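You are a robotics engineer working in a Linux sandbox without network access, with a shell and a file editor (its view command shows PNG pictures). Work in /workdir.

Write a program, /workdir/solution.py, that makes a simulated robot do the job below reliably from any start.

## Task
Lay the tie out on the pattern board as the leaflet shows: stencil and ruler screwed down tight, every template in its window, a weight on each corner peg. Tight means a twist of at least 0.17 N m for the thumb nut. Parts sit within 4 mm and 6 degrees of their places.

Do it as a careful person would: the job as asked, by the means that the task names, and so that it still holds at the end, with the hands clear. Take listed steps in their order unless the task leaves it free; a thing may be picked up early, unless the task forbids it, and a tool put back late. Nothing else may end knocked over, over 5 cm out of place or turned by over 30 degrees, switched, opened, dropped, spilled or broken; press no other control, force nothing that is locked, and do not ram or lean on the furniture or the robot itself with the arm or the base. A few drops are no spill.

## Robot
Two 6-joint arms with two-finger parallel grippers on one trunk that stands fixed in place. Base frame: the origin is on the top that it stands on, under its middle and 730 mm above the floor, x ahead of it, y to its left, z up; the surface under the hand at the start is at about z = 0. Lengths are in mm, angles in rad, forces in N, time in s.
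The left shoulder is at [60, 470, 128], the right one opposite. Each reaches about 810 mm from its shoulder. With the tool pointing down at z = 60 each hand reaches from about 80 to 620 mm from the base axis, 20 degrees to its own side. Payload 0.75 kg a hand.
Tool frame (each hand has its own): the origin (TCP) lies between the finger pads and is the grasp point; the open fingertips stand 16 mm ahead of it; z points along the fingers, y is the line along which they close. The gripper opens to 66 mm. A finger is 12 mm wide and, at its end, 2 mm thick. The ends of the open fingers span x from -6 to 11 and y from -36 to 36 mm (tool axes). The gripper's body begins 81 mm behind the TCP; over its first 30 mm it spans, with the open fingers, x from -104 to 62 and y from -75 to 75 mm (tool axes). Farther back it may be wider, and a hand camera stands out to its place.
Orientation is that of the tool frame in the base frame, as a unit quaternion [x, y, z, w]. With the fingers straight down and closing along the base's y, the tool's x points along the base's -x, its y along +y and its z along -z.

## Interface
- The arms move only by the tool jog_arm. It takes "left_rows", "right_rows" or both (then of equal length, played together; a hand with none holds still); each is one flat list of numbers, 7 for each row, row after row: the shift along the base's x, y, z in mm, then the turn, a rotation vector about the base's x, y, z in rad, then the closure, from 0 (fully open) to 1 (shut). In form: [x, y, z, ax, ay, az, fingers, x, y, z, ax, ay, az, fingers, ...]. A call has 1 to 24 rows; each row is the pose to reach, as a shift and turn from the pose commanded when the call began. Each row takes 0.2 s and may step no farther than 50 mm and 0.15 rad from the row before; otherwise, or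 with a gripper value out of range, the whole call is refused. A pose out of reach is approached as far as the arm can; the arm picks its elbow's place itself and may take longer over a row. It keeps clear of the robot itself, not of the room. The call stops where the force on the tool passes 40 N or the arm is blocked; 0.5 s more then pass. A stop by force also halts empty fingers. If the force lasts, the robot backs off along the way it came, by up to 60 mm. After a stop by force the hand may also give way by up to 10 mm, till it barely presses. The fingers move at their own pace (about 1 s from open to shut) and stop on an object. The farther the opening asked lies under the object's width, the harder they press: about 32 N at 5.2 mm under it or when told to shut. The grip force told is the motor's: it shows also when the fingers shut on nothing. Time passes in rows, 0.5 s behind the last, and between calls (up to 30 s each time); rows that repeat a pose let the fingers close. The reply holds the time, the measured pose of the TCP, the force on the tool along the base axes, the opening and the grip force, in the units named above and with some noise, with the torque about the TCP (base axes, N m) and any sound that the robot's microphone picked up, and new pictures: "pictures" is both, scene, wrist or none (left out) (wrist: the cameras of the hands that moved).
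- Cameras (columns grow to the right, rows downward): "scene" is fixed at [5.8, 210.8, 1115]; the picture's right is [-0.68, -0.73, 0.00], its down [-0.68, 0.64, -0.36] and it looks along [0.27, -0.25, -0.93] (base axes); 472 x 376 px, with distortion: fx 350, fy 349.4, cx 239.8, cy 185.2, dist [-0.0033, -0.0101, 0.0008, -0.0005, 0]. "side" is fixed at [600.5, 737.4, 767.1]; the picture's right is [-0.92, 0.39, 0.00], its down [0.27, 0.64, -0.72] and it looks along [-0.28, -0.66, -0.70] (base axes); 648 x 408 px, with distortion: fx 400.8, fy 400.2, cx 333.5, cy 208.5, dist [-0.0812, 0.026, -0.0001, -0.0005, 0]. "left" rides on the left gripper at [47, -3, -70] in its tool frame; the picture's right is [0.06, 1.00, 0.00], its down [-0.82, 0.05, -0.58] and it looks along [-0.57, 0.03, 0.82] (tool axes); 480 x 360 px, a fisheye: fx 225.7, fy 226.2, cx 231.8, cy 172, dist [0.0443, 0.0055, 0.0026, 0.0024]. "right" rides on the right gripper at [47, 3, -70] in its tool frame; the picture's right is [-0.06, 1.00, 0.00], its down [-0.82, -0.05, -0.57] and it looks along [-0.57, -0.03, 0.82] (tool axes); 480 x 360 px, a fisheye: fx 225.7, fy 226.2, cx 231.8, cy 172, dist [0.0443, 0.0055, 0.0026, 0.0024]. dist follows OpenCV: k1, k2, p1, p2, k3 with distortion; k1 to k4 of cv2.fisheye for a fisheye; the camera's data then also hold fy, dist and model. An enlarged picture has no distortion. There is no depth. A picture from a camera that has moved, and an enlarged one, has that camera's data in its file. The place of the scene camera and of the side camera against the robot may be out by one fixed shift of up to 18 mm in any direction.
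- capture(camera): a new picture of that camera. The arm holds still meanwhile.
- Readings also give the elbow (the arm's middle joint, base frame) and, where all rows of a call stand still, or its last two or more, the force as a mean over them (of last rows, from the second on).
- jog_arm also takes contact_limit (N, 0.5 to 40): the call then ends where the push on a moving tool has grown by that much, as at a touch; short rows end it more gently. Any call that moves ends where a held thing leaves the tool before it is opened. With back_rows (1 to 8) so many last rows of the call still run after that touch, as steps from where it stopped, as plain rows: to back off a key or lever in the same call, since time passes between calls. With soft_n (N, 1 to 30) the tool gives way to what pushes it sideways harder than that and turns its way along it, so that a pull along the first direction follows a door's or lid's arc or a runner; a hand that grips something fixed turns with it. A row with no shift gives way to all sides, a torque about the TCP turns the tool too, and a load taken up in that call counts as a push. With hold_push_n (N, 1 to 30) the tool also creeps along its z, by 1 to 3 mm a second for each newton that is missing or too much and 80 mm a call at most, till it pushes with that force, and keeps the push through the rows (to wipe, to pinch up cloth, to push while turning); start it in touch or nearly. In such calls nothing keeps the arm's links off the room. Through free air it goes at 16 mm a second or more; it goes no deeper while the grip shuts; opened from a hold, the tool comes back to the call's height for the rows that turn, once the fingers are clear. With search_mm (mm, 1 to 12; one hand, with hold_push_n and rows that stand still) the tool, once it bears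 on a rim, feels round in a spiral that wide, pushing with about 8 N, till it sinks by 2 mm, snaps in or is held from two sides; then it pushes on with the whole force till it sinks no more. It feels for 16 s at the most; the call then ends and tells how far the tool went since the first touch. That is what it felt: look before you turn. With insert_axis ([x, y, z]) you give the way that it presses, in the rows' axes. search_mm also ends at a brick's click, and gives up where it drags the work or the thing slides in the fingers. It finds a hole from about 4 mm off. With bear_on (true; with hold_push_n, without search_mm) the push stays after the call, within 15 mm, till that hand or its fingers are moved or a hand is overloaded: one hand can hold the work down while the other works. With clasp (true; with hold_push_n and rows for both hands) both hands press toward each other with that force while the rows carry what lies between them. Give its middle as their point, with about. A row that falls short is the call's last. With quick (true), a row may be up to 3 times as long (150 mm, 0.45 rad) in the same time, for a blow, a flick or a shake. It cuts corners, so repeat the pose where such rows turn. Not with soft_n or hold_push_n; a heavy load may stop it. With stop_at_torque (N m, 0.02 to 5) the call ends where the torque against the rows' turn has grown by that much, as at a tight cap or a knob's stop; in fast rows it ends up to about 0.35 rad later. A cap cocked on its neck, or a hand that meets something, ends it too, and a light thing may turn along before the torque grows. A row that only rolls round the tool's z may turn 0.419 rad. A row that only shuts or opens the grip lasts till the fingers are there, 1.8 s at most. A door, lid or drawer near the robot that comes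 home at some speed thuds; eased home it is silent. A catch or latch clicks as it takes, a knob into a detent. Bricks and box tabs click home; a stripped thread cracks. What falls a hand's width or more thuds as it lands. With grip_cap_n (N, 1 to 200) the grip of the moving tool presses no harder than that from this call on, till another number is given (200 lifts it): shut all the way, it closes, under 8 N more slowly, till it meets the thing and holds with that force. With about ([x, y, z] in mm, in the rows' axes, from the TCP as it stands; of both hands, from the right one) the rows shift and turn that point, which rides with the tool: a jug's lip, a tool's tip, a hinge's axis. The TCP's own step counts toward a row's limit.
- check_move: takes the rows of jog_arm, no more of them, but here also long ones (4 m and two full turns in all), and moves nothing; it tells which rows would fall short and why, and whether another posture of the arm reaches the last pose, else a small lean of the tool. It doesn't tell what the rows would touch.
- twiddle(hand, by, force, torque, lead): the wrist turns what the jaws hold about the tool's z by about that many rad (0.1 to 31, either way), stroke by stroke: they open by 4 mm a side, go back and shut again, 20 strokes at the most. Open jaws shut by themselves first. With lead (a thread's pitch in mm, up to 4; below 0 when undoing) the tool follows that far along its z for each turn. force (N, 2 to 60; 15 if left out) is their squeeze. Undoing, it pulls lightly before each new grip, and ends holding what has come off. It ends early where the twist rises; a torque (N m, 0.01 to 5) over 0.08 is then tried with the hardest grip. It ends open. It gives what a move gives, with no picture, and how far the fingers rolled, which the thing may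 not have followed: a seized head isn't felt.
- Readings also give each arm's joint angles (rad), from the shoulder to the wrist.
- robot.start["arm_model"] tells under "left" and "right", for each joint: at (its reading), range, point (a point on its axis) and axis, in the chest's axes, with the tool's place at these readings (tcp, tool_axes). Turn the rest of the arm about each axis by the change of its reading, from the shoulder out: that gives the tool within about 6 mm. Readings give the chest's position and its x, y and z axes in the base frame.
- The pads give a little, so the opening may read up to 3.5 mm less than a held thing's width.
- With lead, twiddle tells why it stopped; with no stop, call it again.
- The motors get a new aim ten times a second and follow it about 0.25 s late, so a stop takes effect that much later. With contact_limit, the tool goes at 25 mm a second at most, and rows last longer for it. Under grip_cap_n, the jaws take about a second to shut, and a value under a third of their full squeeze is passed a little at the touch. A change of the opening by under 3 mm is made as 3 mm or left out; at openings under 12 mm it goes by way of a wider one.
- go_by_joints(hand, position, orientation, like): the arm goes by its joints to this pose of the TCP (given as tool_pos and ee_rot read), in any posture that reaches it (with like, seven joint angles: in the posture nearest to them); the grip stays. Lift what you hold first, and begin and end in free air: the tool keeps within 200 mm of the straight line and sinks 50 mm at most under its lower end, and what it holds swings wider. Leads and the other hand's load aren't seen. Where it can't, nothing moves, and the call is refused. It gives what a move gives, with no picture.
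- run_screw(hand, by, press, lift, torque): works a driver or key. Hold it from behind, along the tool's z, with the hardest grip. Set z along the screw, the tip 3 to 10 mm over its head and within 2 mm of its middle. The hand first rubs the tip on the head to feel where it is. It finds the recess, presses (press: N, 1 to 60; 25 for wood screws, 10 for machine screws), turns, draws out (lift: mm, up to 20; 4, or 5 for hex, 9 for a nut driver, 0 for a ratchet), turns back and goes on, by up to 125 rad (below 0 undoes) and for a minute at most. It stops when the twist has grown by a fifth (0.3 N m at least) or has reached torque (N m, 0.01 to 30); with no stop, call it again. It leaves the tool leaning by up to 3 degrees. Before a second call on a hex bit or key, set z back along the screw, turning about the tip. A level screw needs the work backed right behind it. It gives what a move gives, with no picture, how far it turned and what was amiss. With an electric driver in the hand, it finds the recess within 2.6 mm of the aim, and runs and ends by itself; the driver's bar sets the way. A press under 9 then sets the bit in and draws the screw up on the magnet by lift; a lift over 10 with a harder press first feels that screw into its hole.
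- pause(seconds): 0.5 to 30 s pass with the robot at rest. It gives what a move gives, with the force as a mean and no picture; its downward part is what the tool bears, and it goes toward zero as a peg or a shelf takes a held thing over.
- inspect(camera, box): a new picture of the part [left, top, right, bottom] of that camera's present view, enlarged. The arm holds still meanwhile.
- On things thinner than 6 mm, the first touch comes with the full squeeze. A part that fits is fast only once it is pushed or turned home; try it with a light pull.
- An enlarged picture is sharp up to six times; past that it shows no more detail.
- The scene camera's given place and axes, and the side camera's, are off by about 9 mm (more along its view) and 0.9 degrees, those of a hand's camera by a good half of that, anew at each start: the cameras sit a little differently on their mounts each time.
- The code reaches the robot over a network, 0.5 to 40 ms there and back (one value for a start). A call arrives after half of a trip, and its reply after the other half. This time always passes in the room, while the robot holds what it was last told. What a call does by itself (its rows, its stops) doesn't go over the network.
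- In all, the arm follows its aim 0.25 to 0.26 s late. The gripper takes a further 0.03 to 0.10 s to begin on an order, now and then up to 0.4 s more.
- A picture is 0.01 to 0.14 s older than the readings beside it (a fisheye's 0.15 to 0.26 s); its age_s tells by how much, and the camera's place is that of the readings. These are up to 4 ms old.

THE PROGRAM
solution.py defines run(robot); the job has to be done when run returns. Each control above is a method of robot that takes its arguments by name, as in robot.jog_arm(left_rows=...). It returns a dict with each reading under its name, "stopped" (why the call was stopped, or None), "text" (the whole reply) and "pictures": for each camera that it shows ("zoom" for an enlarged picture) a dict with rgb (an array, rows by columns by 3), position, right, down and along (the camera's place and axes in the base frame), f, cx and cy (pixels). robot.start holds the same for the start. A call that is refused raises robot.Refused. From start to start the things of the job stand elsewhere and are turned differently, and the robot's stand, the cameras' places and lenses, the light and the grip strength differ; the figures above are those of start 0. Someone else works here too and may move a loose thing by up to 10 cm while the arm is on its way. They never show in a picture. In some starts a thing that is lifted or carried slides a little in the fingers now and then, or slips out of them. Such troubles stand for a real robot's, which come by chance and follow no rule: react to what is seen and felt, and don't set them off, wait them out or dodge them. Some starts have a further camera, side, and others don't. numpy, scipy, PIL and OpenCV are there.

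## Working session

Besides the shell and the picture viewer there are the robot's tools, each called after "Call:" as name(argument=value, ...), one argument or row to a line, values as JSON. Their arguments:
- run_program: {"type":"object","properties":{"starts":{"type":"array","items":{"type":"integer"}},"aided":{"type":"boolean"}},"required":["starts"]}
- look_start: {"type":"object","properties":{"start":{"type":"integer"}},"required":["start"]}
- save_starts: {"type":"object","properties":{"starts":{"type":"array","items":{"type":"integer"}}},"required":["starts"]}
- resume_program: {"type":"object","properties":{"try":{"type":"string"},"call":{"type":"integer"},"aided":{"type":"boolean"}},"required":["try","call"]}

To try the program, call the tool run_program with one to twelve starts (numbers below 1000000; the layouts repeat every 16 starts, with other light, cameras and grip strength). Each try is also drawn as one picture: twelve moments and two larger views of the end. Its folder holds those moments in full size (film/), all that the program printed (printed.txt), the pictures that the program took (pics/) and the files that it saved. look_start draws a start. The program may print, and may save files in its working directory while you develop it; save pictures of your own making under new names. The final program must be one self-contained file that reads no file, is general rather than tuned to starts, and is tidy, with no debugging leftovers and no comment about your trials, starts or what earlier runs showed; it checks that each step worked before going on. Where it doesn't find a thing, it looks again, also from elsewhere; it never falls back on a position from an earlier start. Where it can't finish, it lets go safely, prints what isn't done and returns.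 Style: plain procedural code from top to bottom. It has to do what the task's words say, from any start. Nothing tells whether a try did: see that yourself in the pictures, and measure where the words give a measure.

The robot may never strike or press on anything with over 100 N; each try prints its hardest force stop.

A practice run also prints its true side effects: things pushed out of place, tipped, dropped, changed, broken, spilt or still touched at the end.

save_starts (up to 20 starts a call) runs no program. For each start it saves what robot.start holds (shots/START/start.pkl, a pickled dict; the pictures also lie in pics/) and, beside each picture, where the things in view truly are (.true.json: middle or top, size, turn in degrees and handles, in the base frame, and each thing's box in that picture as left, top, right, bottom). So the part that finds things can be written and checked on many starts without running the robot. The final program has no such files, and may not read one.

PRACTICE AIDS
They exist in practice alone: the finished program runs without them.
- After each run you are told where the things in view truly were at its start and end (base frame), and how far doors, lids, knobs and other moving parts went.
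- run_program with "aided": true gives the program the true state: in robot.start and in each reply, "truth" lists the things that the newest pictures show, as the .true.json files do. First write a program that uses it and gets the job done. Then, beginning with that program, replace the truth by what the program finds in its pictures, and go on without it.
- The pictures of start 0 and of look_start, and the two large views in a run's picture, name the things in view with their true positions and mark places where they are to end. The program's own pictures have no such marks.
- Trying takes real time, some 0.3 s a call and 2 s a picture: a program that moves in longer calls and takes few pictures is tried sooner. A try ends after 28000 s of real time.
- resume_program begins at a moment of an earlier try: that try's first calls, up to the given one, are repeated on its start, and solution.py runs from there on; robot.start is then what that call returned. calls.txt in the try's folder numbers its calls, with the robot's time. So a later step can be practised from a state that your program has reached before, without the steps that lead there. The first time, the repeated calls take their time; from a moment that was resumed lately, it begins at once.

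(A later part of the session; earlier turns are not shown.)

```bash
cd /workdir && cat dev/p3_find.py && cat dev/p4_handle.py
```

```text
# ---------------------------------------------------------------- finding parts

def body(*solids, holes=()):
    return [(corners, 1) for corners in solids] + [(corners, 0) for corners in holes]


# Each kind of part as convex bodies and holes, its tint, and the area that it covers from above.
BODIES = {colour: body(raised(window - centroid(window), 0, 8), raised(rectangle(7, 5), 8, HANDLE_TOP))
          for colour, window in WINDOWS.items()}
BODIES.update(board=body(raised(rectangle(110, 190), 0)), ruler=body(raised(rectangle(22.5, 120), 0, RULER_THICK)),
              stencil=body(raised(rectangle(88, 120), 0, STENCIL_THICK), holes=[raised(w, 3) for w in WINDOWS.values()]),
              nut=body(NUT_HEAD, NUT_COLLAR), weight=body(raised(circle(25), 0, WEIGHT_THICK), holes=[raised(circle(9), 4)]))
TINT_OF = {'board': 'pale', 'stencil': 'green', 'nut': 'brass'}
AREA_OF = {kind: sum((2 * full - 1) * ConvexHull(corners[:, :2]).volume for corners, full in pieces[:None if kind == 'stencil' else 1])
           for kind, pieces in BODIES.items()}
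RADIUS_OF = {kind: norm(pieces[0][0][:, :2], axis=1).max() for kind, pieces in BODIES.items()}
ROUND = ('nut', 'weight')
GRAZING = 0.36  # off the dark mat, a template's face seen at a lesser cosine mirrors its surroundings
REST_TOP = 17.0
TABLE = ((10, -620), (570, 620))


def disc(radius):
    return cv2.getStructuringElement(cv2.MORPH_ELLIPSE, (2 * max(1, int(round(radius))) + 1,) * 2)


def rings(rgb, seen, cell):
    """Marks where a level map has edges that run round like a weight's rim and hole."""
    down, right = np.gradient(cv2.GaussianBlur(np.log(rgb[..., 1] + 20), (0, 0), 1.2 / cell))
    slope = (down + 1j * right) / cell
    way = seen * slope ** 2 / (np.abs(slope) ** 2 + 0.012 ** 2)
    steps = np.arange(-int(28 / cell), int(28 / cell) + 1) * cell
    out = steps[:, None] + 1j * steps + 1e-6
    band = np.exp(-(np.abs(out) - 25) ** 2 / 3) + np.exp(-(np.abs(out) - 9) ** 2 / 3)
    kernel = band / band.sum() * (out / np.abs(out)) ** 2
    score = sum(cv2.filter2D(part(way), -1, part(kernel)) for part in (np.real, np.imag))
    peaks = ((score > 0.45) & (score == cv2.dilate(score, disc(12 / cell)))).astype(np.uint8)
    return cv2.dilate(peaks, disc(25 / cell)) * 1.0 - cv2.dilate(peaks, disc(9 / cell))


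def from_above(view, kind, middle, reach, cell):
    """A level map round a point: up to 1 where the picture has the part's tint, down to -1 where not, 0 where unseen."""
    steps = np.arange(-int(reach / cell), int(reach / cell) + 1) * cell
    places = np.stack(np.meshgrid(middle[0] + steps, middle[1] + steps, middle[2], indexing='ij'), -1)[:, :, 0]
    points = carried(inv(view['eye']), places)
    pixels = project(view, points)
    seen = inside(view, pixels, 2) & (points[..., 2] > 0) & (unit(view['eye'][:3, 3] - places)[..., 2] > 0.6)
    for blocker in view['blockers']:
        seen[seen] = ~crossed(blocker, np.zeros(3), points[seen])
    rgb = sampled(view['image'], pixels)
    if kind == 'weight':
        like = rings(rgb, seen, cell)
    elif kind == 'ruler':
        green = np.log((rgb[..., 1] + 8) ** 2 / (rgb[..., 0] + 8) / (rgb[..., 2] + 8))
        stripe = (cv2.morphologyEx(green, cv2.MORPH_TOPHAT, disc(5 / cell)) > 0.13) & seen & (green > 0.16) & (rgb[..., 1] > rgb[..., 0])
        like = cv2.erode(cv2.dilate(stripe.astype(np.uint8), disc(16 / cell)), disc(9 / cell)) * 1.0
    else:
        like = likeness(rgb, TINT_OF.get(kind, kind))
    return ((2 * like - 1) * seen).astype(np.float32), places


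def patches(view, kind, middle, reach):
    """The places round a point where the picture has a patch of the part's tint and about its size, nearest first."""
    like, places = from_above(view, kind, middle, reach, 2.0)
    mask = (like > 0) & np.all((places[..., :2] > TABLE[0]) & (places[..., :2] < TABLE[1]), -1)
    mask = cv2.morphologyEx(mask.astype(np.uint8), cv2.MORPH_CLOSE, np.ones((3, 3)))
    mask = cv2.morphologyEx(mask, cv2.MORPH_OPEN, disc(2))
    _, _, stats, centres = cv2.connectedComponentsWithStats(mask)
    found = [places[0, 0] + [2 * row, 2 * column, 0] for (column, row), area in zip(centres[1:], stats[1:, 4])
             if min(0.35 * AREA_OF[kind], 4000) < 4 * area < 2.2 * AREA_OF[kind]]
    return sorted(found, key=lambda place: norm(place - middle))


def stances(kind, tilts):
    """The ways in which a part may lie at these tilts."""
    yaws = [0] if kind in ROUND else np.radians(np.arange(0, 360, 12 if kind in WINDOWS else 4))
    ways = np.radians(np.arange(0, 360, 15 if kind in ROUND else 45))
    return [turn(turn(EZ * way) @ EX * np.radians(tilt)) @ turn(EZ * yaw)
            for tilt in tilts for way in (ways if tilt % 180 else [0]) for yaw in yaws]


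def likely_poses(view, kind, place, tilts):
    """The poses in which the part's silhouette covers the patch at this place best."""
    eye, size = view['eye'][:3, 3], RADIUS_OF[kind] + 12
    cell = size / 36
    like, places = from_above(view, kind, place, 44 * cell + 0.6 * size, cell)
    scored = []
    for axes in stances(kind, tilts):
        pose = frame(place - axes @ EZ * 5 * (kind != 'board'), axes)
        mask = np.zeros((89, 89), np.uint8)
        for corners, full in BODIES[kind]:
            rays = carried(pose, corners) - eye
            cells = ((eye + rays * (place[2] - eye[2]) / rays[:, 2:] - place)[:, 1::-1] / cell + 44) * 8
            cv2.fillConvexPoly(mask, cv2.convexHull(cells.astype(np.int32)), full, shift=3)
        kernel = 2.0 * mask - cv2.dilate(mask, np.ones((9, 9)))
        _, score, _, (column, row) = cv2.minMaxLoc(cv2.matchTemplate(like, kernel.astype(np.float32), cv2.TM_CCORR))
        scored.append((score / np.abs(kernel).sum() + score * cell ** 2 / AREA_OF[kind],
                       frame(places[row + 44, column + 44] - place) @ pose))
    kept = []
    for _, pose in sorted(scored, key=lambda entry: -entry[0])[:40]:
        if all(norm(turn_of(pose @ inv(other))) > 0.45 for other in kept):
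            kept.append(pose)
    return kept


def measured(view, kind, pose, shift, degrees, slack=None):
    """Fits a part that may be off by so much along and about the base's axes; its outline by the slack, if that is known."""
    back = inv(view['eye'])
    shape = SHAPES['fallen nut' if kind == 'nut' and tilt_of(pose) > 0.3 else kind]
    if kind in WINDOWS and abs(pose[2, 3] - MAT_TOP) > 7:
        shape = dict(shape, grazing=GRAZING)
    spread = doubt(back @ frame(pose[:3, 3]), shift, degrees)
    if slack is None:
        found = search(view, shape, back @ pose, spread)
    else:
        found = fit(view, shape, back @ pose, spread, int(np.clip(slack * view['f'] / norm((back @ pose)[:3, 3]), 4, 40)))
    return dict(found, pose=view['eye'] @ found['pose'])


def likelier(plain, other):
    """One picture tells little of depth and tilt, so a fit in which they are free has to be clearly better."""
    return other if other['merit'] > 1.35 * plain['merit'] else plain


def best_of(fits):
    return max(fits, key=lambda found: found['merit'], default=NO_FIT)


def lowest(kind, pose):
    return min(carried(pose, corners)[:, 2].min() for corners, full in BODIES[kind])


def recognise(view, kind, place):
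    """The best fit of a part to the patch at this place, lying flat or tilted on what may be under it."""
    def fits(tilts, count, levels, shift, degrees):
        for pose in likely_poses(view, kind, place, tilts)[:count]:
            ray = pose[:3, 3] - view['eye'][:3, 3]
            for level in levels:
                lying = frame(ray * (level - lowest(kind, pose)) / ray[2]) @ pose
                yield measured(view, kind, lying, (4, 4, shift), (degrees, degrees, 8), 3 + RADIUS_OF[kind] / 20)

    levels = BOARD_TOP + np.array([0, 4, 9]) if place[2] > 26 else [0, MAT_TOP] + [REST_TOP] * (kind in ('ruler', 'weight'))
    level = best_of(fits([0], 2, levels, 0.15, 0.1))
    if kind == 'nut':
        return likelier(level, best_of(f for tilts in ([50], [90], [135, 180]) for f in fits(tilts, 2, levels, 0.7, 12)))
    return likelier(level, best_of(fits([14, 30], 5, levels[:2], 4, 12) if RADIUS_OF[kind] < 100 else fits([0], 2, levels, 5, 4)))

# ---------------------------------------------------------------- the job and the search for its parts

LOOKOUTS = ((300, 250, 0.0), (440, 250, 0.0), (140, 250, 0.0), (300, 40, -1.0), (420, 430, 1.0), (270, 470, 2.4), (170, 100, 1.5))


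def new_job(robot):
    def part(kind, x, y, z):
        return SimpleNamespace(kind=kind, goal=flat(x, y, z), pose=None, done=False)

    parts = [part('stencil', 0, 0, 0), part('ruler', STUDS[0][0], 0, STENCIL_THICK)]
    parts += [part('nut', *at, STENCIL_THICK + RULER_THICK) for at in STUDS]
    parts += [part(colour, *centroid(WINDOWS[colour]), 0) for colour in ('blue', 'red', 'orange', 'purple', 'yellow', 'teal', 'pink')]
    parts += [part('weight', *at, 0) for at in PEGS]
    return SimpleNamespace(robot=robot, arms=[new_arm(robot, hand) for hand in ('left', 'right')], parts=parts, board=None,
                           errors=np.zeros(30), spread=np.diag(np.r_[BOARD_DOUBT, ARM_DOUBT, ARM_DOUBT] ** 2), sightings=[])


def make_way(job, arm):
    for other in job.arms:
        if other is not arm and other.side * other.pose[1, 3] < 400:
            move(other, above(other.pose, max(0, 130 - other.pose[2, 3])))
            rest(other)


def lookouts(job, arms, stands):
    """Gives each arm with what its camera sees from one stand after another."""
    for arm in arms:
        make_way(job, arm)
        move(arm, above(arm.pose, max(0, 130 - arm.pose[2, 3])))
        for x, y, yaw in stands:
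            move(arm, pointing(x, arm.side * y, 230, arm.side * yaw))
            set_fingers(arm, WIDEST)
            yield arm, look(arm)


def board_in(view):
    fits = [measured(view, 'board', pose, 15, (1, 1, 5), 15) for place in patches(view, 'board', np.array([400, 0, BOARD_TOP]), 400)
            for pose in likely_poses(view, 'board', place, [0])[:2]]
    best = best_of(fits)
    dbg('board in',best['share'],best['count'],best['merit'])
    return flat(*best['pose'][:2, 3], BOARD_TOP, yaw_of(best['pose'])) if best['count'] > 60 else None


def find_board(job):
    picture = job.robot.capture(camera='scene')['pictures']['scene']
    job.board = board_in(dict(prepared(picture, white_of(picture['rgb'])), eye=read_pose(picture)))
    views = lookouts(job, job.arms, LOOKOUTS[:4])
    while job.board is None and (sight_ := next(views, None)):
        job.board = board_in(sight_[1])
    job.first_board = job.board
    return job.board is not None


def convincing(found):
    return found['share'] > 0.6 and found['count'] > 45 and found['merit'] > 0.3


def close_up(arm, kind, place, margin):
    return look(arm) if RADIUS_OF[kind] > 100 else look(arm, place, RADIUS_OF[kind] + margin)


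def spot(job, arm, view):
    """Looks closely at each patch that has the tint of a missing part and isn't a known one."""
    eye = view['eye'][:3, 3]
    for kind in sorted({part.kind for part in job.parts if part.pose is None}):
        kin = [part for part in job.parts if part.kind == kind]
        for place in patches(view, kind, np.r_[eye[:2], 14.0], 330):
            if np.all(np.abs(carried(inv(job.board), place)[:2]) < (110, 190)):
                place = eye + (place - eye) * (eye[2] - BOARD_TOP - 14) / (eye[2] - place[2])
            missing = [part for part in kin if part.pose is None]
            if missing and all(norm((place - part.pose[:3, 3])[:2]) > 20 for part in kin if part.pose is not None):
                found = recognise(view if RADIUS_OF[kind] > 100 else close_up(arm, kind, place, 20), kind, place)
                dbg('spot',kind,place,found['share'],found['count'],found['merit'],np.degrees(tilt_of(found['pose'])))
                missing[0].pose = found['pose'] if convincing(found) else None


def survey(job, arms):
    """Looks for the parts whose places aren't known, from ever more stands."""
    for stands in (LOOKOUTS[:3], LOOKOUTS[3:]):
        views = lookouts(job, arms, stands)
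        while any(part.pose is None for part in job.parts) and (sight_ := next(views, None)):
            spot(job, *sight_)


def hidden(job, arm, view, kind):
    """The view with the held part and those on the board as things that may hide this kind of part."""
    hiding = [(part.kind, job.board @ part.goal) for part in job.parts if part.done and part.kind != kind]
    hiding += [('board', job.board)] * (kind != 'board')
    hiding += [(arm.held.kind, arm.pose @ arm.hold)] if arm.held else []
    return dict(view, blockers=view['blockers'] + [placed(SHAPES[name], inv(view['eye']) @ pose) for name, pose in hiding])


def follow_board(job, arm, view, kind):
    """The board lies loose, so it is sighted anew, by itself or by the stencil on it, wherever the hand works on it."""
    view = hidden(job, arm, view, kind)
    found = measured(view, kind, job.board, (1.5, 1.5, 0.5), (0.15, 0.15, 0.5), 3)
    if found['share'] < 0.55:
        found = measured(view, kind, job.board, (6, 6, 0.5), (0.15, 0.15, 2.5))
    d=inv(job.board)@found['pose']; dbg('sighted',kind,found['share'],found['count'],d[:3,3],np.degrees(turn_of(d)))
    if found['share'] < 0.55 or found['count'] < 25:
        return job.board
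    job.board = flat(*found['pose'][:2, 3], BOARD_TOP, yaw_of(found['pose']))
    return found['pose']


# ---------------------------------------------------------------- picking up and setting down

HAND = np.array([(x, y, z) for x in (-104, -20, 62) for y in (-75, 0, 75) for z in (-81, -111, -170)] + [(70, 0, -60)], float)


def room(job, arm, pose):
    """How far the hand and what it holds stay from the table, the arm's foot, the trunk and the leaflet behind the board."""
    points = carried(pose, HAND)
    gap = points[:, 2].min() - 18
    if arm.held:
        points = np.vstack([points, carried(pose @ arm.hold, BODIES[arm.held.kind][0][0])])
    x, y, z = carried(inv(job.board), points).T
    return min(gap, norm((points - arm.shoulder)[:, :2], axis=1).min() - 85, norm(points[:, :2], axis=1).min() - 55,
               np.maximum(140 + 0.5 * z - x, np.abs(y) - 220).min())


def strain(job, arm, pose):
    """How awkward a pose is for an arm; infinite where it can't be taken."""
    gap = room(job, arm, pose)
    angles = posture(arm, pose) if gap > 0 else None
    if angles is None:
        return np.inf
    stretch = norm(carried(pose, WRIST) - arm.shoulder)
    return max(0, (stretch - 555) / 30) ** 2 + max(0, 1 - gap / 30) + (angles[5] / 2.4) ** 4 + (tilt_of(pose @ DOWN) / 0.35) ** 2


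def grips(kind):
    """The poses of the tool in the part's axes in which the part can be held, each with the width between the pads."""
    def grip(x, y, tips, yaw, lean=0.0):
        return pointing(x, y, tips + 5, yaw) @ frame(axes=turn(EY * lean)) @ frame((-PAD_X, 0, 5 - TIP - 4 * abs(lean)))

    quarters, leans = np.arange(4) * np.pi / 2, (0, 0.2, -0.2, 0.38, -0.38)
    if kind in WINDOWS:
        return [(grip(0, 0, 10.5, yaw, lean), width) for yaw, width in zip(quarters, (10, 14) * 2) for lean in leans]
    if kind == 'stencil':
        return [(grip(*STENCIL_HANDLE, 8, yaw, lean), 32) for yaw in quarters[::2] for lean in leans]
    if kind == 'ruler':
        return [(grip(0, 0, -2, yaw), 45) for yaw in quarters[1::2]]
    if kind == 'nut':
        return [(grip(0, 0, 3, yaw) @ frame(EX * 2.5), 24.7) for yaw in np.arange(12) * np.pi / 6]
    return [(grip(0, 0, -0.5, yaw), 50) for yaw in np.arange(12) * np.pi / 6]


def above(pose, height):
    return frame(EZ * height) @ pose


def travel(job, arm, pose):
    """Goes to a pose over the top of everything on the table, by a way that leaves room."""
    def lifted(pose):
        low = lowest(arm.held.kind, pose @ arm.hold) if arm.held else pose[2, 3] - TIP - 10
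        return above(pose, max(0, 64 - low))

    def tightest(stops):
        return min(room(job, arm, chain(arm, angles + arm.offsets)[0]) for angles in route(arm, stops, 30))

    if norm((pose - arm.pose)[:2, 3]) > 12 or miss(arm, pose)[2] > 10:
        if lifted(arm.pose)[2, 3] > arm.pose[2, 3] + 4:
            move(arm, lifted(arm.pose), 15)
        end = lifted(pose)
        if tightest(end) < 0:
            hub = (330, arm.side * 250, max(arm.pose[2, 3], end[2, 3]))
            move(arm, frame(hub, arm.pose[:3, :3]))
            move(arm, frame(hub, end[:3, :3]))
        move(arm, end)
    if miss(arm, pose)[1] > 4:
        move(arm, pose, 15)


def measure_hold(arm):
    """Sees where the held part is in the hand, in which it may have slid. Tells whether it is still there."""
    kind, pose = arm.held.kind, arm.pose @ arm.hold
    if arm.opening < 4:
        return False
    view = close_up(arm, kind, carried(pose, EZ * 5), 8)
    a = measured(view, kind, pose, (1.5, 1.5, 0.1), (0.1, 0.1, 1.5), 2.5); b = measured(view, kind, pose, 3, 5)
    found = likelier(a, b)
    for f in (a,b): d=inv(arm.hold)@inv(arm.pose)@f['pose']; dbg('hold',f is found,f['share'],f['count'],f['merit'],d[:3,3],np.degrees(turn_of(d)))
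    if found['share'] > 0.5:
        arm.hold = inv(arm.pose) @ found['pose']
    return found['share'] > 0.5


def locate(job, arm, part):
    """Measures a part from close by, and looks round if it is no longer where it was."""
    place = carried(part.pose, EZ * 5)
    found = recognise(close_up(arm, part.kind, place, 15), part.kind, place)
    pose = found['pose']
    dbg('locate',part.kind,found['share'],found['count'],found['merit'],pose[:3,3],(pose-part.pose)[:3,3],np.degrees(tilt_of(pose)))
    if not convincing(found):
        part.pose = None
        return False
    if part.kind in ROUND + ('ruler',):
        spin = wrapped(yaw_of(part.pose) - yaw_of(pose))
        pose = pose @ flat(0, 0, 0, spin if part.kind in ROUND else np.pi * round(spin / np.pi))
    part.pose = pose
    return True


def pick(job, arm, part, grip, width):
    travel(job, arm, above(part.pose @ grip, 55))
    set_fingers(arm, min(WIDEST, width + 18))
    if not locate(job, arm, part) or strain(job, arm, part.pose @ grip) == np.inf:
        return False
    tool = part.pose @ grip
    settle(arm, tool @ frame(-EZ * 20), (2, 3, 2, 2.5), 4)
    move(arm, tool, 7, contact_limit=6)
    ok=settle(arm, tool, (1.5, 1.2, 1.5, 1.5), 6)
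    dbg('at grip',ok,miss(arm,tool))
    if max(miss(arm, tool)[:2]) < 3.5:
        set_fingers(arm, 0)
    dbg('closed',arm.opening,miss(arm,tool))
    if not -3 < arm.opening - width < 2:
        set_fingers(arm, min(WIDEST, width + 18))
        move(arm, arm.pose @ frame(-EZ * 25), 8)
        return False
    left_over = twist_of(inv(arm.pose) @ tool) * [1, 0, 1, 0, 1, 0]
    arm.held, arm.hold = part, screw(left_over) @ inv(grip)
    move(arm, above(arm.pose, 25), 8)
    return arm.opening > 4


def let_go(arm, spare):
    jog(arm, [arm.angles - SHOULDER * play(arm) / 2] * 2)
    arm.held.pose, arm.held = arm.pose @ arm.hold, None
    set_fingers(arm, min(WIDEST, arm.opening + spare))
    move(arm, arm.pose @ frame(-EZ * 22), 7)


def set_down(job, arm, pose):
    tool = pose @ inv(arm.hold)
    travel(job, arm, above(tool, 10))
    if arm.opening > 4:
        settle(arm, above(tool, 6), (2, 2, 3, 2), 2)
        move(arm, above(tool, -2), 4, contact_limit=4)
        dbg('set down',(arm.pose@arm.hold-pose)[:3,3])
    let_go(arm, 14)


def alike(kind, pose):
    """The poses in which a part is as good as in this one."""
    return [pose @ flat(0, 0, 0, yaw) for yaw in (np.arange(12) * np.pi / 6 if kind in ROUND else [0])]


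def easiest(job, arm, kind, pose, grip):
    """The least strain with which an arm can put a part there in this grip, and the part's pose for it."""
    return min(((strain(job, arm, option @ grip), option) for option in alike(kind, pose)), key=lambda entry: entry[0])


def best_grip(job, arms, kind, pose, goal):
    options = []
    for arm in arms:
        ending = easiest(job, arm, kind, goal, grips(kind)[0][0])[0] if kind in ROUND else None
        for grip, width in grips(kind):
            cost = strain(job, arm, goal @ grip) if ending is None else ending
            options.append((cost + strain(job, arm, pose @ grip) / 2 if cost < np.inf else cost, arm, grip, width))
    return min(options, key=lambda option: option[0])
```

```bash
cd /workdir && cat dev/p5_fit.py && cat dev/e13.py && cat dev/e10.py && cat dev/z_log.py && cat dev/mk.sh && cat dev/rp.py
```

```text
# ---------------------------------------------------------------- fitting parts

SHOULDER = np.eye(6)[1]
ENTRY = dict({colour: 6.0 for colour in WINDOWS}, stencil=STUD_HIGH, ruler=STUD_HIGH - STENCIL_THICK,
             nut=STUD_HIGH - STENCIL_THICK - RULER_THICK, weight=PEG_HIGH)
TRACE=[]


def lever(arm):
    return norm((arm.pose[:3, 3] - arm.shoulder)[:2])


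def press(arm, depth, force=5.0):
    """Lowers the tool by the shoulder alone, which disturbs its place least, till it is that deep or bears on something."""
    level, aim = arm.pose[2, 3] - depth, arm.angles + SHOULDER * play(arm)
    for _ in range(9):
        aim = aim + SHOULDER * 3 / lever(arm)
        reply = jog(arm, [aim])
        TRACE.append('%.1f:%.1f'%(arm.pose[2,3]-level-depth,reply[arm.hand + '_ft_force'][2]))
        if arm.pose[2, 3] < level or reply['stopped'] or reply[arm.hand + '_ft_force'][2] > force:
            break


def roll(arm, to, step, **options):
    count = int(abs(to - arm.aim[5]) / step) + 1
    return jog(arm, [np.r_[arm.aim[:5], angle] for angle in np.linspace(arm.aim[5], to, count + 1)[1:]], **options)


def insert(job, arm, part):
    entry, inlay = ENTRY[part.kind], part.kind in WINDOWS
    goal = easiest(job, arm, part.kind, job.board @ part.goal, inv(arm.hold))[1]
    if part.kind == 'nut':
        goal = goal @ flat(0, 0, 0, wrapped(2.5 - posture(arm, goal @ inv(arm.hold))[5]))
    seat = inv(job.board) @ goal
    travel(job, arm, above(goal @ inv(arm.hold), entry + 12))
    random = np.random.default_rng(0)

    def state():
        off = inv(goal) @ arm.pose @ arm.hold
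        return np.r_[goal[:3, :3] @ off[:3, 3], np.degrees(turn_of(off))]

    for attempt in range(12):
        if attempt % 3 == 0:
            view = look(arm)
            if not measure_hold(arm):
                return False
            goal = follow_board(job, arm, view, 'stencil' if inlay else 'board') @ seat
        aside = frame(np.r_[random.normal(size=2) * 0.5 * (attempt > 1), entry])
        angles = solved(arm, aside @ goal @ inv(arm.hold), arm.angles + arm.offsets)
        start = chain(arm, angles - SHOULDER * (4.5 if inlay else 2.5) / lever(arm))[0]
        move(arm, start, 6)
        n=len(LOG); settle(arm, start, (1.5, 1.5, 4, 1.5) if part.kind == 'weight' else (0.6, 1.3, 4 if part.kind in ROUND else 0.4, 1.2), 8); s0=state(); n=len(LOG)-n
        TRACE.clear(); press(arm, state()[2] - (0.5 if inlay else entry - 3))
        dbg('tap',n,s0,state(),' '.join(TRACE))
        if state()[2] < (1.2 if inlay else entry - 2.8):
            break
        move(arm, above(arm.pose, entry + 4 - state()[2]), 6)
    else:
        return False
    if part.kind == 'nut':
        screw_down(job, arm, part, goal)
    elif not inlay:
        move(arm, frame([*state()[:2], -2]) @ goal @ inv(arm.hold), 4)
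        dbg('down',state())
    let_go(arm, 6 if part.kind == 'ruler' else 10)
    return True


def verify(job, arm, part):
    """Tells whether the part lies in its place."""
    move(arm, above(arm.pose, 30))
    view = look(arm)
    close = view if RADIUS_OF[part.kind] > 100 else close_up(arm, part.kind, carried(job.board @ part.goal, EZ * 5), 12)
    goal = follow_board(job, arm, view, 'stencil' if part.kind in WINDOWS else 'board') @ part.goal
    close = hidden(job, arm, close, part.kind)
    seated = measured(close, part.kind, goal, (0.8, 0.8, 0.1), (0.1, 0.1, 1), 2); b=measured(close, part.kind, goal, 2, 4, 3)
    found = likelier(seated, b)
    for f in (seated,b): d=inv(goal)@f['pose']; dbg('verify',part.kind,f is found,f['share'],f['count'],f['merit'],d[:3,3],np.degrees(turn_of(d)))
    part.pose = found['pose']
    return found is seated and found['share'] > 0.6 and norm((part.pose - goal)[:3, 3]) < 2.5


def install(job, part):
    kin = [other for other in job.parts if other.kind == part.kind and not other.done]
    for _ in range(6):
        if part.pose is None:
            survey(job, job.arms)
        goal = job.board @ part.goal
        nearest = min((other for other in kin if other.pose is not None), key=lambda other: norm((other.pose - goal)[:3, 3]))
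        part.pose, nearest.pose = nearest.pose, part.pose
        cost, arm, grip, width = best_grip(job, job.arms, part.kind, part.pose, goal)
        relay = None
        if cost > 3.5:
            taker = job.arms[int(part.pose[1, 3] > 0)]
            giver = job.arms[int(part.pose[1, 3] <= 0)]
            spots = [flat(140, 0, 0, yaw) for yaw in np.arange(1 if part.kind in ROUND else 8) * np.pi / 4]
            relay = min(spots, key=lambda spot: best_grip(job, [giver], part.kind, part.pose, spot)[0] + best_grip(job, [taker], part.kind, spot, goal)[0])
            cost, arm, grip, width = best_grip(job, [giver], part.kind, part.pose, relay)
        dbg('INSTALL',part.kind,arm.hand,cost,relay is not None,width,np.degrees(tilt_of(grip@DOWN)))
        make_way(job, arm)
        if pick(job, arm, part, grip, width):
            if relay is not None:
                set_down(job, arm, easiest(job, arm, part.kind, relay, inv(arm.hold))[1])
            elif insert(job, arm, part):
                part.done = verify(job, arm, part)
                if part.done:
                    return True
        if arm.held:
            set_down(job, arm, part.pose)
    return False

def screw_down(job, arm, part, goal):
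    h=arm.hand
    def say(w,r): dbg(w,(arm.pose-goal)[:3,3]-EZ*TIP,np.degrees(tilt_of(arm.pose@DOWN)),arm.angles[5],arm.opening,r[h+'_wrist_torque'][2],r[h+'_ft_force'][2],(r['stopped'] or '')[:30],r.get('sound') or '')
    width = arm.opening; z=(arm.pose@arm.hold-goal)[2,3]
    def regrip(at,cap):
        nonlocal goal,z
        jog(arm, [arm.angles - SHOULDER * play(arm) / 2] * 2)
        set_fingers(arm, width + 13)
        r = roll(arm, at, 0.4); say('  back',r)
        found = measured(look(arm, carried(goal, EZ * (z+15)), 22), 'nut', above(goal, z-0.8), (1.5,1.5,1.5), (0.1,0.1,9), 3)
        tr=[t for t in TRUTH['now'] if t['name']=='thumb nut' and t['centre'][0]>280 and abs(t['centre'][1]-goal[1,3])<40]
        dbg('  nut',found['share'],(found['pose']-goal)[:3,3],[(t['centre'],t['yaw'],t['foot_top_z']) for t in tr])
        if found['share']>0.6: z=found['pose'][2,3]-goal[2,3]; goal=frame((*found['pose'][:2,3],goal[2,3]))
        here = pointing(*goal[:2,3], goal[2,3] + 5 + TIP, yaw_of(arm.pose @ DOWN))
        n=len(LOG); settle(arm, here, (1.2, 1.5, 9, 1.5), 5)
        r = set_fingers(arm, 0, grip_cap_n=cap); say('  shut %d'%(len(LOG)-n),r)
    arm.held=None
    for stroke in range(14):
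        r = roll(arm, -2.7, 0.4, stop_at_torque=0.1); say('stroke',r)
        if r['stopped']:
            break
        regrip(2.7,10)
    for k in range(2):
        regrip(1.5,200)
        for j in range(22):
            r=roll(arm, arm.aim[5]-0.04*(1+j//8), 0.1); dbg('   q6 %.3f %.3f'%(arm.aim[5],arm.angles[5]),r[h+'_wrist_torque'][2],arm.opening,(arm.pose-goal)[:3,3],r.get('sound') or '')
            if r[h+'_wrist_torque'][2]>0.35+0.4*k: break
    regrip(1.5,200)
    arm.held=part; arm.hold=inv(arm.pose)@goal
def run(robot):
    if robot.start['time_s']<600:
        job=restore(robot,'017*/cp_p2')
        install(job,job.parts[2])
        return
    job=restore(robot,'017*/cp_end')
    a=job.arms[1]; follow_board(job,a,look(a),'stencil')
    for k in range(4,11):
        checkpoint('p%d'%k,job)
        if not install(job,job.parts[k]): break
    checkpoint('end',job)

def run(robot):
    job=new_job(robot)
    for a in job.arms: rest(a)
    find_board(job)
    TAG[0]='cal'
    for a in job.arms: dbg(calibrate(job,a),len(job.sightings))
    dbg(job.board[:3,3],np.degrees(yaw_of(job.board)))
    TAG[0]='survey'; survey(job,job.arms)
    dbg([p.kind for p in job.parts if p.pose is None])
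    for k,part in enumerate(job.parts[:4]):
        checkpoint('p%d'%k,job)
        if not install(job,part): break
    checkpoint('end',job)


# ---- dev harness
import pickle as _pk, traceback as _tb
LOG=[]; TRUTH={}; TAG=['']
class Proxy:
    def __init__(s,robot):
        s._r=robot; s.Refused=robot.Refused; s.start=robot.start; s._rec('start',{},robot.start)
    def _rec(s,name,kw,r):
        q=dict(r); q['pictures']={c:dict(p,rgb=cv2.imencode('.png',p['rgb'],[cv2.IMWRITE_PNG_COMPRESSION,1])[1]) for c,p in (r.get('pictures') or {}).items()} if not type(s._r).__name__=='Replay' else {}
        LOG.append(dict(name=name,kw=kw,r=q,tag=TAG[0]))
        if r.get('truth'): TRUTH['now']=r['truth']
        if r.get('stopped') and 'as much as was asked' not in r['stopped']: print('  [%d] STOPPED'%(len(LOG)-1),r['stopped'][:150])
        for l in r['text'].split('\n'):
            if name=='jog_arm' and ('reach' in l or 'short' in l or 'sound' in l or 'heard' in l): print('  [%d]'%(len(LOG)-1),l[:200])
    def __getattr__(s,name):
        def f(**kw):
            try: r=getattr(s._r,name)(**kw)
            except s._r.Refused as e:
                LOG.append(dict(name=name,kw=kw,r=None,tag=str(e))); print('REFUSED',name,e); raise
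            s._rec(name,kw,r); return r
        return f
def dbg(*a):
    print('[%d]'%(len(LOG)-1),*[np.round(x,2) if isinstance(x,(np.ndarray,float)) else x for x in a])
def checkpoint(name,job):
    rs=[(o,o.robot) for o in job.arms+[job]]
    for o,r in rs: o.robot=None
    _pk.dump((len(LOG)-1+BASE[0],job),open('cp_%s.pkl'%name,'wb')); print('checkpoint',name,len(LOG)-1+BASE[0])
    for o,r in rs: o.robot=r
BASE=[0]
def restore(robot,path):
    import glob
    n,job=_pk.load(open(sorted(glob.glob('/workdir/runs/'+path+'.pkl'))[-1],'rb')); BASE[0]=n; job.robot=robot
    for a in job.arms:
        a.robot=robot; p=a.pose; note(a,robot.start); print('restored',a.hand,np.round(np.abs(p-a.pose).max(),2))
    return job
VIEWS=[]
_look=look
def look(arm,*a,**k):
    v=_look(arm,*a,**k); VIEWS.append(dict(i=len(LOG)-1,tag=TAG[0],hand=arm.hand,eye=v['eye'],mount=arm.mount,opening=arm.opening,white=arm.white,pose=arm.pose,fits=[])); v['log']=VIEWS[-1]; return v
_fit=fit
def fit(view,shape,pose,*a,**k):
    f=_fit(view,shape,pose,*a,**k)
    if 'log' in view: view['log']['fits'].append(([n for n in SHAPES if SHAPES[n]['point'] is shape['point']],pose,f['pose'],f['share'],f['merit'],f['count'])); view['log']['blockers']=[dict(hulls=b['hulls'],plates=[(p[0],None,p[2]) for p in b['plates']]) for b in view['blockers']]
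    return f
_run=run
def run(robot):
    np.set_printoptions(suppress=True,precision=2,linewidth=200)
    try: _run(Proxy(robot))
    except Exception: print(_tb.format_exc())
    if not type(robot).__name__=='Replay': _pk.dump(LOG,open('log.pkl','wb')); _pk.dump(VIEWS,open('views.pkl','wb'))
#!/bin/sh
# usage: mk.sh parts... ; builds solution.py with the dev harness
cd /workdir && cat "$@" dev/z_log.py > solution.py && python3 -c "import solution"
import sys,pickle,time,glob; sys.path.insert(0,'/workdir/dev'); sys.path.insert(0,'/workdir')
from dv import *
def load(run):
    run=sorted(glob.glob('/workdir/runs/'+run+'*'))[0] if not run.startswith('/') else run
    return pickle.load(open(run+'/log.pkl','rb'))
def reply(e):
    r=dict(e['r']); r['pictures']={c:dict(p,rgb=cv2.imdecode(p['rgb'],1)) for c,p in r['pictures'].items()}; return r
def pic(e): return list(reply(e)['pictures'].values())[0]
class End(BaseException): pass
class Replay:
    replay=1
    class Refused(Exception): pass
    def __init__(s,L,stop=None): s.L=L; s.i=0; s.stop=stop or len(L); s.start=reply(L[0])
    def __getattr__(s,name):
        def f(**kw):
            s.i+=1
            if s.i>=min(s.stop+1,len(s.L)) or s.L[s.i]['name']!=name: print('replay ends at',s.i,name); raise End()
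            if s.L[s.i]['r'] is None: raise s.Refused(s.L[s.i]['tag'])
            return reply(s.L[s.i])
        return f
def build(*parts):
    import types; M=types.ModuleType('M'); src=''.join(open('/workdir/dev/'+p+'.py').read() for p in parts)
    open('/tmp/_m.py','w').write(src); exec(compile(src,'/tmp/_m.py','exec'),M.__dict__); return M
def views(run):
    run=sorted(glob.glob('/workdir/runs/'+run+'*'))[0]; return pickle.load(open(run+'/views.pkl','rb'))
def rebuilt(M,L,v,fingers=True):
    from numpy.linalg import inv
    return dict(M.prepared(pic(L[v['i']]),v['white'],[M.placed(M.finger_shape(v['opening']),inv(v['mount']))] if fingers else []),eye=v['eye'])
def sheet(M,run,lo,hi,path='/workdir/v/a1.png',cols=4,size=None,pick=None):
    L=load(run); ims=[];lab=[]
    for v in views(run):
        if (lo<=v['i']<=hi) if pick is None else v['i'] in pick:
            w=rebuilt(M,L,v); best={}
            for f in v['fits']:
                if f[0] and (f[0][0] not in best or f[4]>best[f[0][0]][4]): best[f[0][0]]=f
            ims.append(show(M,w,[(M.SHAPES[k],f[2]) for k,f in best.items()])); lab.append('%d %s'%(v['i'],' '.join('%s %.2f'%(k,f[3]) for k,f in best.items())))
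    mont(ims,path,cols,size,lab)
ALL=("p1_vision","p2_arm","p3_find","p4_handle","p5_fit")
```

View /workdir/start0/pics/000_scene.png

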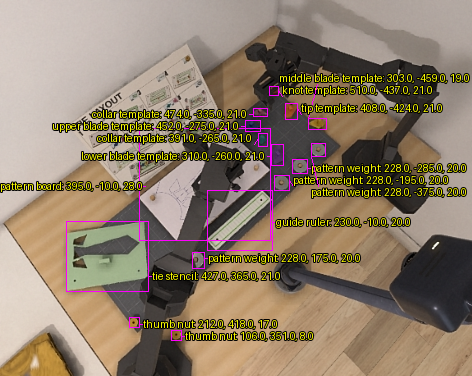

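```bash
cd /workdir && cat dev/t46.py; echo ------; cat dev/t45.py | head -60; echo -----; python3 dev/t46.py 2>&1 | tail -40; ls runs
```

```text
import sys; sys.path.insert(0,'/workdir/dev')
from rp import *
from numpy.linalg import inv,norm
M=build(*ALL)
for run in ('017','013','012_start2','012_start7','012_start13','012_start17'):
 for H in ('left','right'):
  L=load(run)[:347]; a=M.new_arm(Replay(L),H); C=tool_pose(L[0]['r'],H); A=[];B=[];Q=[]
  for i,e in list(enumerate(L))[1:]:
    if e['name']=='jog_arm' and H+'_rows' in e['kw']:
        r=np.array(e['kw'][H+'_rows'][-7:]); C=M.frame(C[:3,3]+r[:3],M.turn(r[3:6])@C[:3,:3])
        if e['r']['stopped'] or i>110: break
        M.note(a,e['r']); qc=M.solved(a,C,a.angles); T,J=M.chain(a,a.angles); J=M.adjoint(M.frame(-T[:3,3]))@J
        E=np.zeros((6,6)); E[:3,:3]=np.eye(3); E[3:,3:]=T[:3,:3]/1000
        rad=norm((T[:3,3]-a.shoulder)[:2])/450
        A.append(np.c_[np.eye(6),1000*inv(J)@E]); B.append((qc-a.angles)*1000); Q.append(a.angles)
  A=np.vstack(A);B=np.concatenate(B); w=np.tile(1/np.array([4,10,6,3,4,5]),len(Q))
  P=np.diag([1/30]*6+[1/10]*3+[1/30]*3)
  x=np.linalg.lstsq(np.vstack([A*w[:,None],P]),np.r_[B*w,np.zeros(12)],rcond=None)[0]
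  T0=tool_pose(L[0]['r'],H)
  print(run,H,len(Q),'sag',x[:6].round(0),'C0 pos',x[6:9].round(1),'rot',x[9:].round(0),'res',(B-A@x).reshape(-1,6).std(0).round(0),'start tilt',(M.turn_of(inv(M.DOWN)@T0)*1000).round(0))
------
import sys; sys.path.insert(0,'/workdir/dev')
from rp import *
from numpy.linalg import inv,norm
M=build(*ALL)
for run,H in (('017','left'),('013','left'),('013','right')):
  L=load(run)[:347]; a=M.new_arm(Replay(L),H); C=tool_pose(L[0]['r'],H); buf=[]; print(run,H)
  for i,e in list(enumerate(L))[1:]:
    if e['name']=='jog_arm' and H+'_rows' in e['kw']:
        r=np.array(e['kw'][H+'_rows'][-7:]); C=M.frame(C[:3,3]+r[:3],M.turn(r[3:6])@C[:3,:3])
        if e['r']['stopped']: C=tool_pose(e['r'],H); print(i,'STOP',e['r']['stopped'][:90])
        M.note(a,e['r']); qc=M.solved(a,C,a.angles)
        buf.append(np.r_[a.angles,(qc-a.angles)*1000])
        if len(buf)==(1 if i<3 else 14 if run=='017' else 6):
            b=np.array(buf); print(i,b[:,:6].mean(0).round(1),b[:,6:].mean(0).round(0),b[:,6:].std(0).round(0)); buf=[]
-----
017 left 38 sag [ -1. -14. -12.   1.  -1.  -1.] C0 pos [-2.   0.  -5.9] rot [-0. 19.  0.] res [ 4. 12. 10.  4.  5.  4.] start tilt [-2. 20.  2.]
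017 right 28 sag [ -1. -10. -11.   2.  -4.   0.] C0 pos [-0.6 -0.7 -2.5] rot [ 4. 15.  0.] res [ 6. 10.  8.  3.  4.  5.] start tilt [ 4. 18.  4.]
013 left 38 sag [ -1. -15. -15.   1.   5.   0.] C0 pos [  0.2  -0.6 -13.4] rot [-26.  13.  -0.] res [ 4. 10.  7.  3.  4.  5.] start tilt [-20.  10.   8.]
013 right 27 sag [  2. -12. -12.   0.  -2.   1.] C0 pos [-0.3 -1.3 -6.2] rot [12. 19.  1.] res [ 5. 10.  7.  3.  2.  5.] start tilt [10. 16. -2.]
012_start2 left 31 sag [  1. -18. -16.  -0.   6.   1.] C0 pos [-0.4  0.7 -7.6] rot [-1. 19. -2.] res [ 5. 11.  9.  4.  5.  5.] start tilt [-2. 20.  2.]
012_start2 right 55 sag [  1. -17. -15.  -1.   7.   1.] C0 pos [ 0.  -0.6 -8.5] rot [ 4. 20.  1.] res [3. 9. 7. 3. 5. 5.] start tilt [ 6. 18. -2.]
012_start7 left 31 sag [ -1. -18. -13.   1.   4.  -1.] C0 pos [ -0.2  -0.9 -12.3] rot [-22.  15.   0.] res [ 4. 11.  8.  2.  4.  6.] start tilt [-20.  12.   8.]
012_start7 right 55 sag [ -0. -22.  -7.  -0.   0.   0.] C0 pos [-0.5  0.6 -7.7] rot [ 8. 18.  0.] res [ 3. 11.  6.  3.  5.  6.] start tilt [ 8. 18. -4.]
012_start13 left 31 sag [ -4. -15. -13.   1.   1.  -2.] C0 pos [ -1.1  -1.4 -11.7] rot [-25.  10.   2.] res [ 5. 11.  8.  3.  4.  5.] start tilt [-20.  10.   8.]
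012_start13 right 55 sag [  1. -19.  -8.  -2.   2.   1.] C0 pos [-0.1  0.8 -5.8] rot [ 0. 18.  1.] res [ 4. 10.  7.  3.  4.  5.] start tilt [ 4. 16.  0.]
012_start17 left 31 sag [ -0. -17. -19.   0.   7.   1.] C0 pos [ -0.5   0.  -13.9] rot [-24.  12.  -1.] res [ 5. 12. 10.  3.  6.  6.] start tilt [-20.  10.   8.]
012_start17 right 55 sag [ -1. -18. -17.   0.  10.  -1.] C0 pos [ 0.1  0.1 -8.7] rot [ 4. 17. -1.] res [ 3. 10.  7.  3.  5.  5.] start tilt [ 6. 20. -4.]
002_start2
003_start0
004_start0
005_start3
006_start12
006_start4
006_start8
007_start4
007_start9
008_start0
009_start0
009_start7
010_start0
011_start0
011_start5
012_start13
012_start17
012_start2
012_start7
013_start0
014_start0
015_start0
016_start0
017_start3
018_start3
019_start3
020_start3
021_start3
```

```bash
cd /workdir && ls runs/020_start3 runs/017_start3 | head -40; cat runs/020_start3/printed.txt | cut -c1-220 | head -150
```

```text
runs/017_start3:
calls.txt
cp_end.pkl
cp_p0.pkl
cp_p1.pkl
cp_p2.pkl
cp_p3.pkl
film
film.png
log.pkl
pics
printed.txt
solution.py
views.pkl

runs/020_start3:
calls.txt
film
film.png
log.pkl
pics
printed.txt
solution.py
views.pkl
restored left 0.2
restored right 2.34
[0] INSTALL nut left 0.0 False 24.7 0.0
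[4] locate nut 0.81 65 0.35 [125.79 157.16   0.28] [-0.71 -2.5  -3.99] 0.05
[6] at grip True [0.84 0.31 0.1  0.37]
[7] closed 23.8 [0.78 0.55 0.02 0.19]
[13] hold True 0.95 76 0.47 [-0.05  0.69  0.1 ] [-0.02 -0.01 -0.09]
[13] hold False 0.96 77 0.48 [-0.06  0.83  0.36] [ 0.07 -0.33  0.11]
[13] sighted board 0.65 105 [ 0.01 -0.14  0.06] [-0.17 -0.01 -0.05]
[25] tap 8 [ 1.47 -0.85 15.82 -1.1   0.38  0.02] [ 0.82  0.57 13.2  -1.47 -0.11  0.02] -2.5:0.0 -2.5:3.7 -2.6:7.3
[36] tap 7 [-0.2  -0.52 14.77 -0.07 -0.29 -0.08] [-0.4  -0.3   9.21 -0.25 -0.59  0.04] -2.2:0.0 -5.6:1.3
[37] stroke [-0.69  0.06  9.61] 1.8 -2.67 23.8 0.04 6.2  
[40]   back [1.58 1.59 6.99] 2.2 2.69 37.0 -0.01 0.0  
[41]   nut 0.99 [-0.38  0.36  7.77] [([331.0, 70.0, 47.0], 97.0, [40.0, 55.0])]
[43]   shut 2 [-0.57  0.12  3.67] 0.64 2.69 24.1 -0.02 -0.1  
[44] stroke [-0.93  0.67  7.02] 2.16 -2.67 24.1 0.06 2.5  
[47]   back [0.45 2.42 4.49] 2.63 2.69 37.3 -0.01 -1.4  
[48]   nut 1.0 [-2.73  1.6   7.06] [([329.0, 72.0, 46.0], 161.0, [39.0, 54.0])]
[50]   shut 2 [0.54 1.12 4.82] 1.11 2.69 24.1 -0.02 0.5  
[51] stroke [-3.51  1.57  7.52] 2.38 -2.67 24.1 0.08 3.9  
[54]   back [-1.94  2.4   6.14] 2.54 2.7 37.3 -0.01 -0.4  
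[55]   nut 0.08 [ 0.18 -1.36  6.57] [([325.0, 75.0, 46.0], -135.0, [38.0, 53.0])]
[57]   shut 2 [-3.08 -2.17  5.68] 0.77 2.7 23.4 0.04 0.7  
[58] stroke [2.06 0.32 4.01] 1.84 -2.67 23.1 0.11 2.1  
[61]   back [3.04 1.77 2.36] 2.26 2.69 37.0 0.0 -0.6  
[62]   nut 0.92 [-3.6   2.57  5.55] [([325.0, 75.0, 45.0], -49.0, [37.0, 52.0])]
[64]   shut 2 [ 0.28 -0.47  5.17] 0.21 2.7 24.1 0.0 -0.5  
[65] stroke [-0.42  1.88  5.55] 1.7 -2.68 24.1 0.04 -0.1  
[68]   back [1.03 2.72 4.74] 1.76 2.69 37.0 -0.05 -1.2  
[69]   nut 0.99 [-2.04  2.11  4.57] [([323.0, 77.0, 44.0], 4.0, [37.0, 52.0])]
[71]   shut 2 [0.13 0.69 5.23] 0.24 2.69 24.4 -0.03 0.2  
[72] stroke [-1.73  1.32  6.88] 1.68 -2.68 24.4 0.03 2.9  
[75]   back [-1.17  2.79  5.27] 1.92 2.68 36.6 -0.04 -0.9  
[76]   nut 0.99 [-2.06  2.02  3.93] [([321.0, 79.0, 43.0], 59.0, [36.0, 51.0])]
[78]   shut 2 [-0.49  0.06  5.98] 0.62 2.68 24.1 -0.06 -0.2  
[79] stroke [-3.44  4.46  5.8 ] 2.62 -2.67 24.4 0.06 1.7  
[82]   back [-2.04  4.94  4.02] 2.56 2.68 37.3 -0.03 -0.2  
[83]   nut 0.12 [-1.18  0.34  3.78] [([319.0, 83.0, 42.0], 117.0, [35.0, 50.0])]
[86]   shut 3 [-1.68 -2.12  4.72] 0.46 2.67 22.8 0.0 0.4  
[87] stroke [2.7  0.82 2.93] 2.6 -2.68 23.1 0.05 1.2  
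[90]   back [4.24 2.09 1.01] 2.68 2.68 37.3 -0.05 -1.1  
[91]   nut 0.92 [-2.28  3.56  2.03] [([319.0, 83.0, 42.0], -177.0, [34.0, 49.0])]
[94]   shut 3 [-0.1   0.73  5.55] 0.88 2.67 24.4 0.0 0.7  
  [95] STOPPED stopped in row 4 (left hand): the torque grew by the amount asked; the commanded pose is now the measured one
[95] stroke [5.23 5.45 6.48] 1.33 1.57 24.1 -0.13 4.0 stopped in row 4 (left hand):  
[98]   back [5.22 5.23 6.57] 1.19 1.51 37.0 0.05 0.0  
[99]   nut 0.99 [-1.79  1.48  1.46] [([318.0, 83.0, 41.0], 161.0, [34.0, 49.0])]
[103]   shut 4 [ 0.55 -0.46  5.7 ] 0.14 1.52 24.1 0.01 -0.4  
[104]    q6 1.487 1.493 0.2 24.1 [ 0.6  -0.43 23.54] 
[105]    q6 1.447 1.461 0.25 24.1 [ 0.6  -0.44 23.54] 
[106]    q6 1.407 1.412 0.21 24.1 [ 0.49 -0.53 23.52] 
[107]    q6 1.367 1.380 0.23 24.1 [ 0.7  -0.34 23.64] 
[108]    q6 1.327 1.332 0.19 24.1 [ 0.89 -0.24 23.64] 
[109]    q6 1.287 1.290 0.13 24.1 [ 0.75 -0.3  23.68] 
[110]    q6 1.247 1.251 0.14 24.1 [ 0.75 -0.31 23.78] 
[111]    q6 1.207 1.207 0.11 23.8 [ 0.65 -0.3  23.88] 
[112]    q6 1.127 1.122 0.17 23.8 [ 0.11 -0.46 23.8 ] 
[113]    q6 1.047 1.051 0.23 23.8 [ 0.01 -0.46 23.9 ] 
[114]    q6 0.967 0.963 0.21 23.8 [-0.19 -0.35 24.  ] 
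[115]    q6 0.887 0.882 0.12 23.8 [-0.66 -0.15 24.22] 
[116]    q6 0.807 0.803 0.16 23.8 [-1.17  0.07 24.3 ] 
[117]    q6 0.727 0.719 0.19 23.8 [-1.57 -0.02 24.38] 
[118]    q6 0.647 0.637 0.2 23.8 [-1.88  0.2  24.46] 
[119]    q6 0.567 0.559 0.11 23.4 [-2.25  1.04 24.59] 
[120]    q6 0.447 0.430 0.16 23.1 [-3.53  2.27 24.61] 
[121]    q6 0.327 0.311 0.04 22.4 [-3.99  3.52 24.65] 
[122]    q6 0.207 0.195 0.23 21.8 [-4.58  4.74 24.76] 
[123]    q6 0.087 0.072 0.03 20.5 [-4.64  6.26 24.83] 
[124]    q6 -0.033 -0.045 0.09 19.1 [-4.62  7.6  24.97] 
[125]    q6 -0.153 -0.173 0.03 17.2 [-3.43  9.94 25.03] 
  [126] STOPPED stopped in row 2 (left hand): the held thing left the tool; the commanded pose is now the measured one
[128]   back [-21.09   6.25  12.08] 6.84 1.51 36.6 -0.13 0.0  
[129]   nut 0.98 [-0.88 -0.15  2.5 ] [([318.0, 83.0, 41.0], 154.0, [34.0, 49.0])]
[133]   shut 4 [ 0.76 -0.38  5.66] 1.19 1.53 23.8 0.11 1.1  
[134]    q6 1.485 1.504 0.27 23.8 [ 0.65 -0.38 23.54] 
[135]    q6 1.445 1.461 0.22 23.8 [ 0.39 -0.39 23.58] 
[136]    q6 1.405 1.418 0.26 23.8 [ 0.08 -0.49 23.46] 
[137]    q6 1.365 1.381 0.2 23.8 [-0.35 -0.48 23.52] 
[138]    q6 1.325 1.332 0.2 24.1 [-0.56 -0.26 23.6 ] 
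[139]    q6 1.285 1.294 0.12 23.8 [-0.96 -0.24 23.58] 
[140]    q6 1.245 1.253 0.11 23.8 [-1.65 -0.14 23.49] 
[141]    q6 1.205 1.209 0.12 23.4 [-2.17 -0.13 23.45] 
[142]    q6 1.125 1.134 0.2 23.4 [-2.76 -0.51 23.44] 
[143]    q6 1.045 1.046 0.11 23.1 [-3.83  0.21 23.46] 
[144]    q6 0.965 0.969 0.15 22.4 [-4.71  0.61 23.37] 
[145]    q6 0.885 0.886 0.05 21.8 [-5.58  1.24 23.38] 
[146]    q6 0.805 0.804 0.09 21.1 [-6.57  1.96 23.39] 
[147]    q6 0.725 0.729 0.13 20.5 [-7.04  2.86 23.53] 
[148]    q6 0.645 0.648 0.16 19.5 [-7.61  3.69 23.55] 
[149]    q6 0.565 0.572 0.23 18.8 [-8.3   4.61 23.37] 
[150]    q6 0.445 0.452 0.26 17.2 [-8.3   5.85 23.87] 
[151]    q6 0.325 0.325 0.16 14.5 [-7.97  7.67 23.95] 
[152]    q6 0.205 0.205 0.16 11.6 [-7.17  9.4  24.19] 
[153]    q6 0.085 0.084 0.07 7.6 [-6.2  10.64 24.49] 
  [154] STOPPED stopped in row 2 (left hand): the held thing left the tool; the commanded pose is now the measured one
[154]    q6 -0.044 -0.044 -0.03 0.0 [-4.94 11.05 25.07] 
[155]    q6 -0.164 -0.162 0.03 0.0 [-6.26 10.68 24.81] 
[158]   back [-19.25   5.58   8.52] 5.07 1.5 37.0 -0.13 -1.4  
[159]   nut 0.93 [ 2.54 -1.72  2.35] [([320.0, 81.0, 41.0], 152.0, [34.0, 49.0])]
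[166]   shut 7 [-0.88 -2.44  5.32] 0.68 1.49 23.8 0.04 -0.4  
[172] sighted board 0.86 171 [-10.01  12.22  -0.08] [-0.14  0.16  0.68]
[172] verify nut True 0.74 50 0.4 [0.43 0.55 0.08] [ 0.03 -0.02  0.03]
[172] verify nut False 0.97 64 0.53 [-0.69 -0.51  3.05] [-2.12 -0.07  2.17]
```

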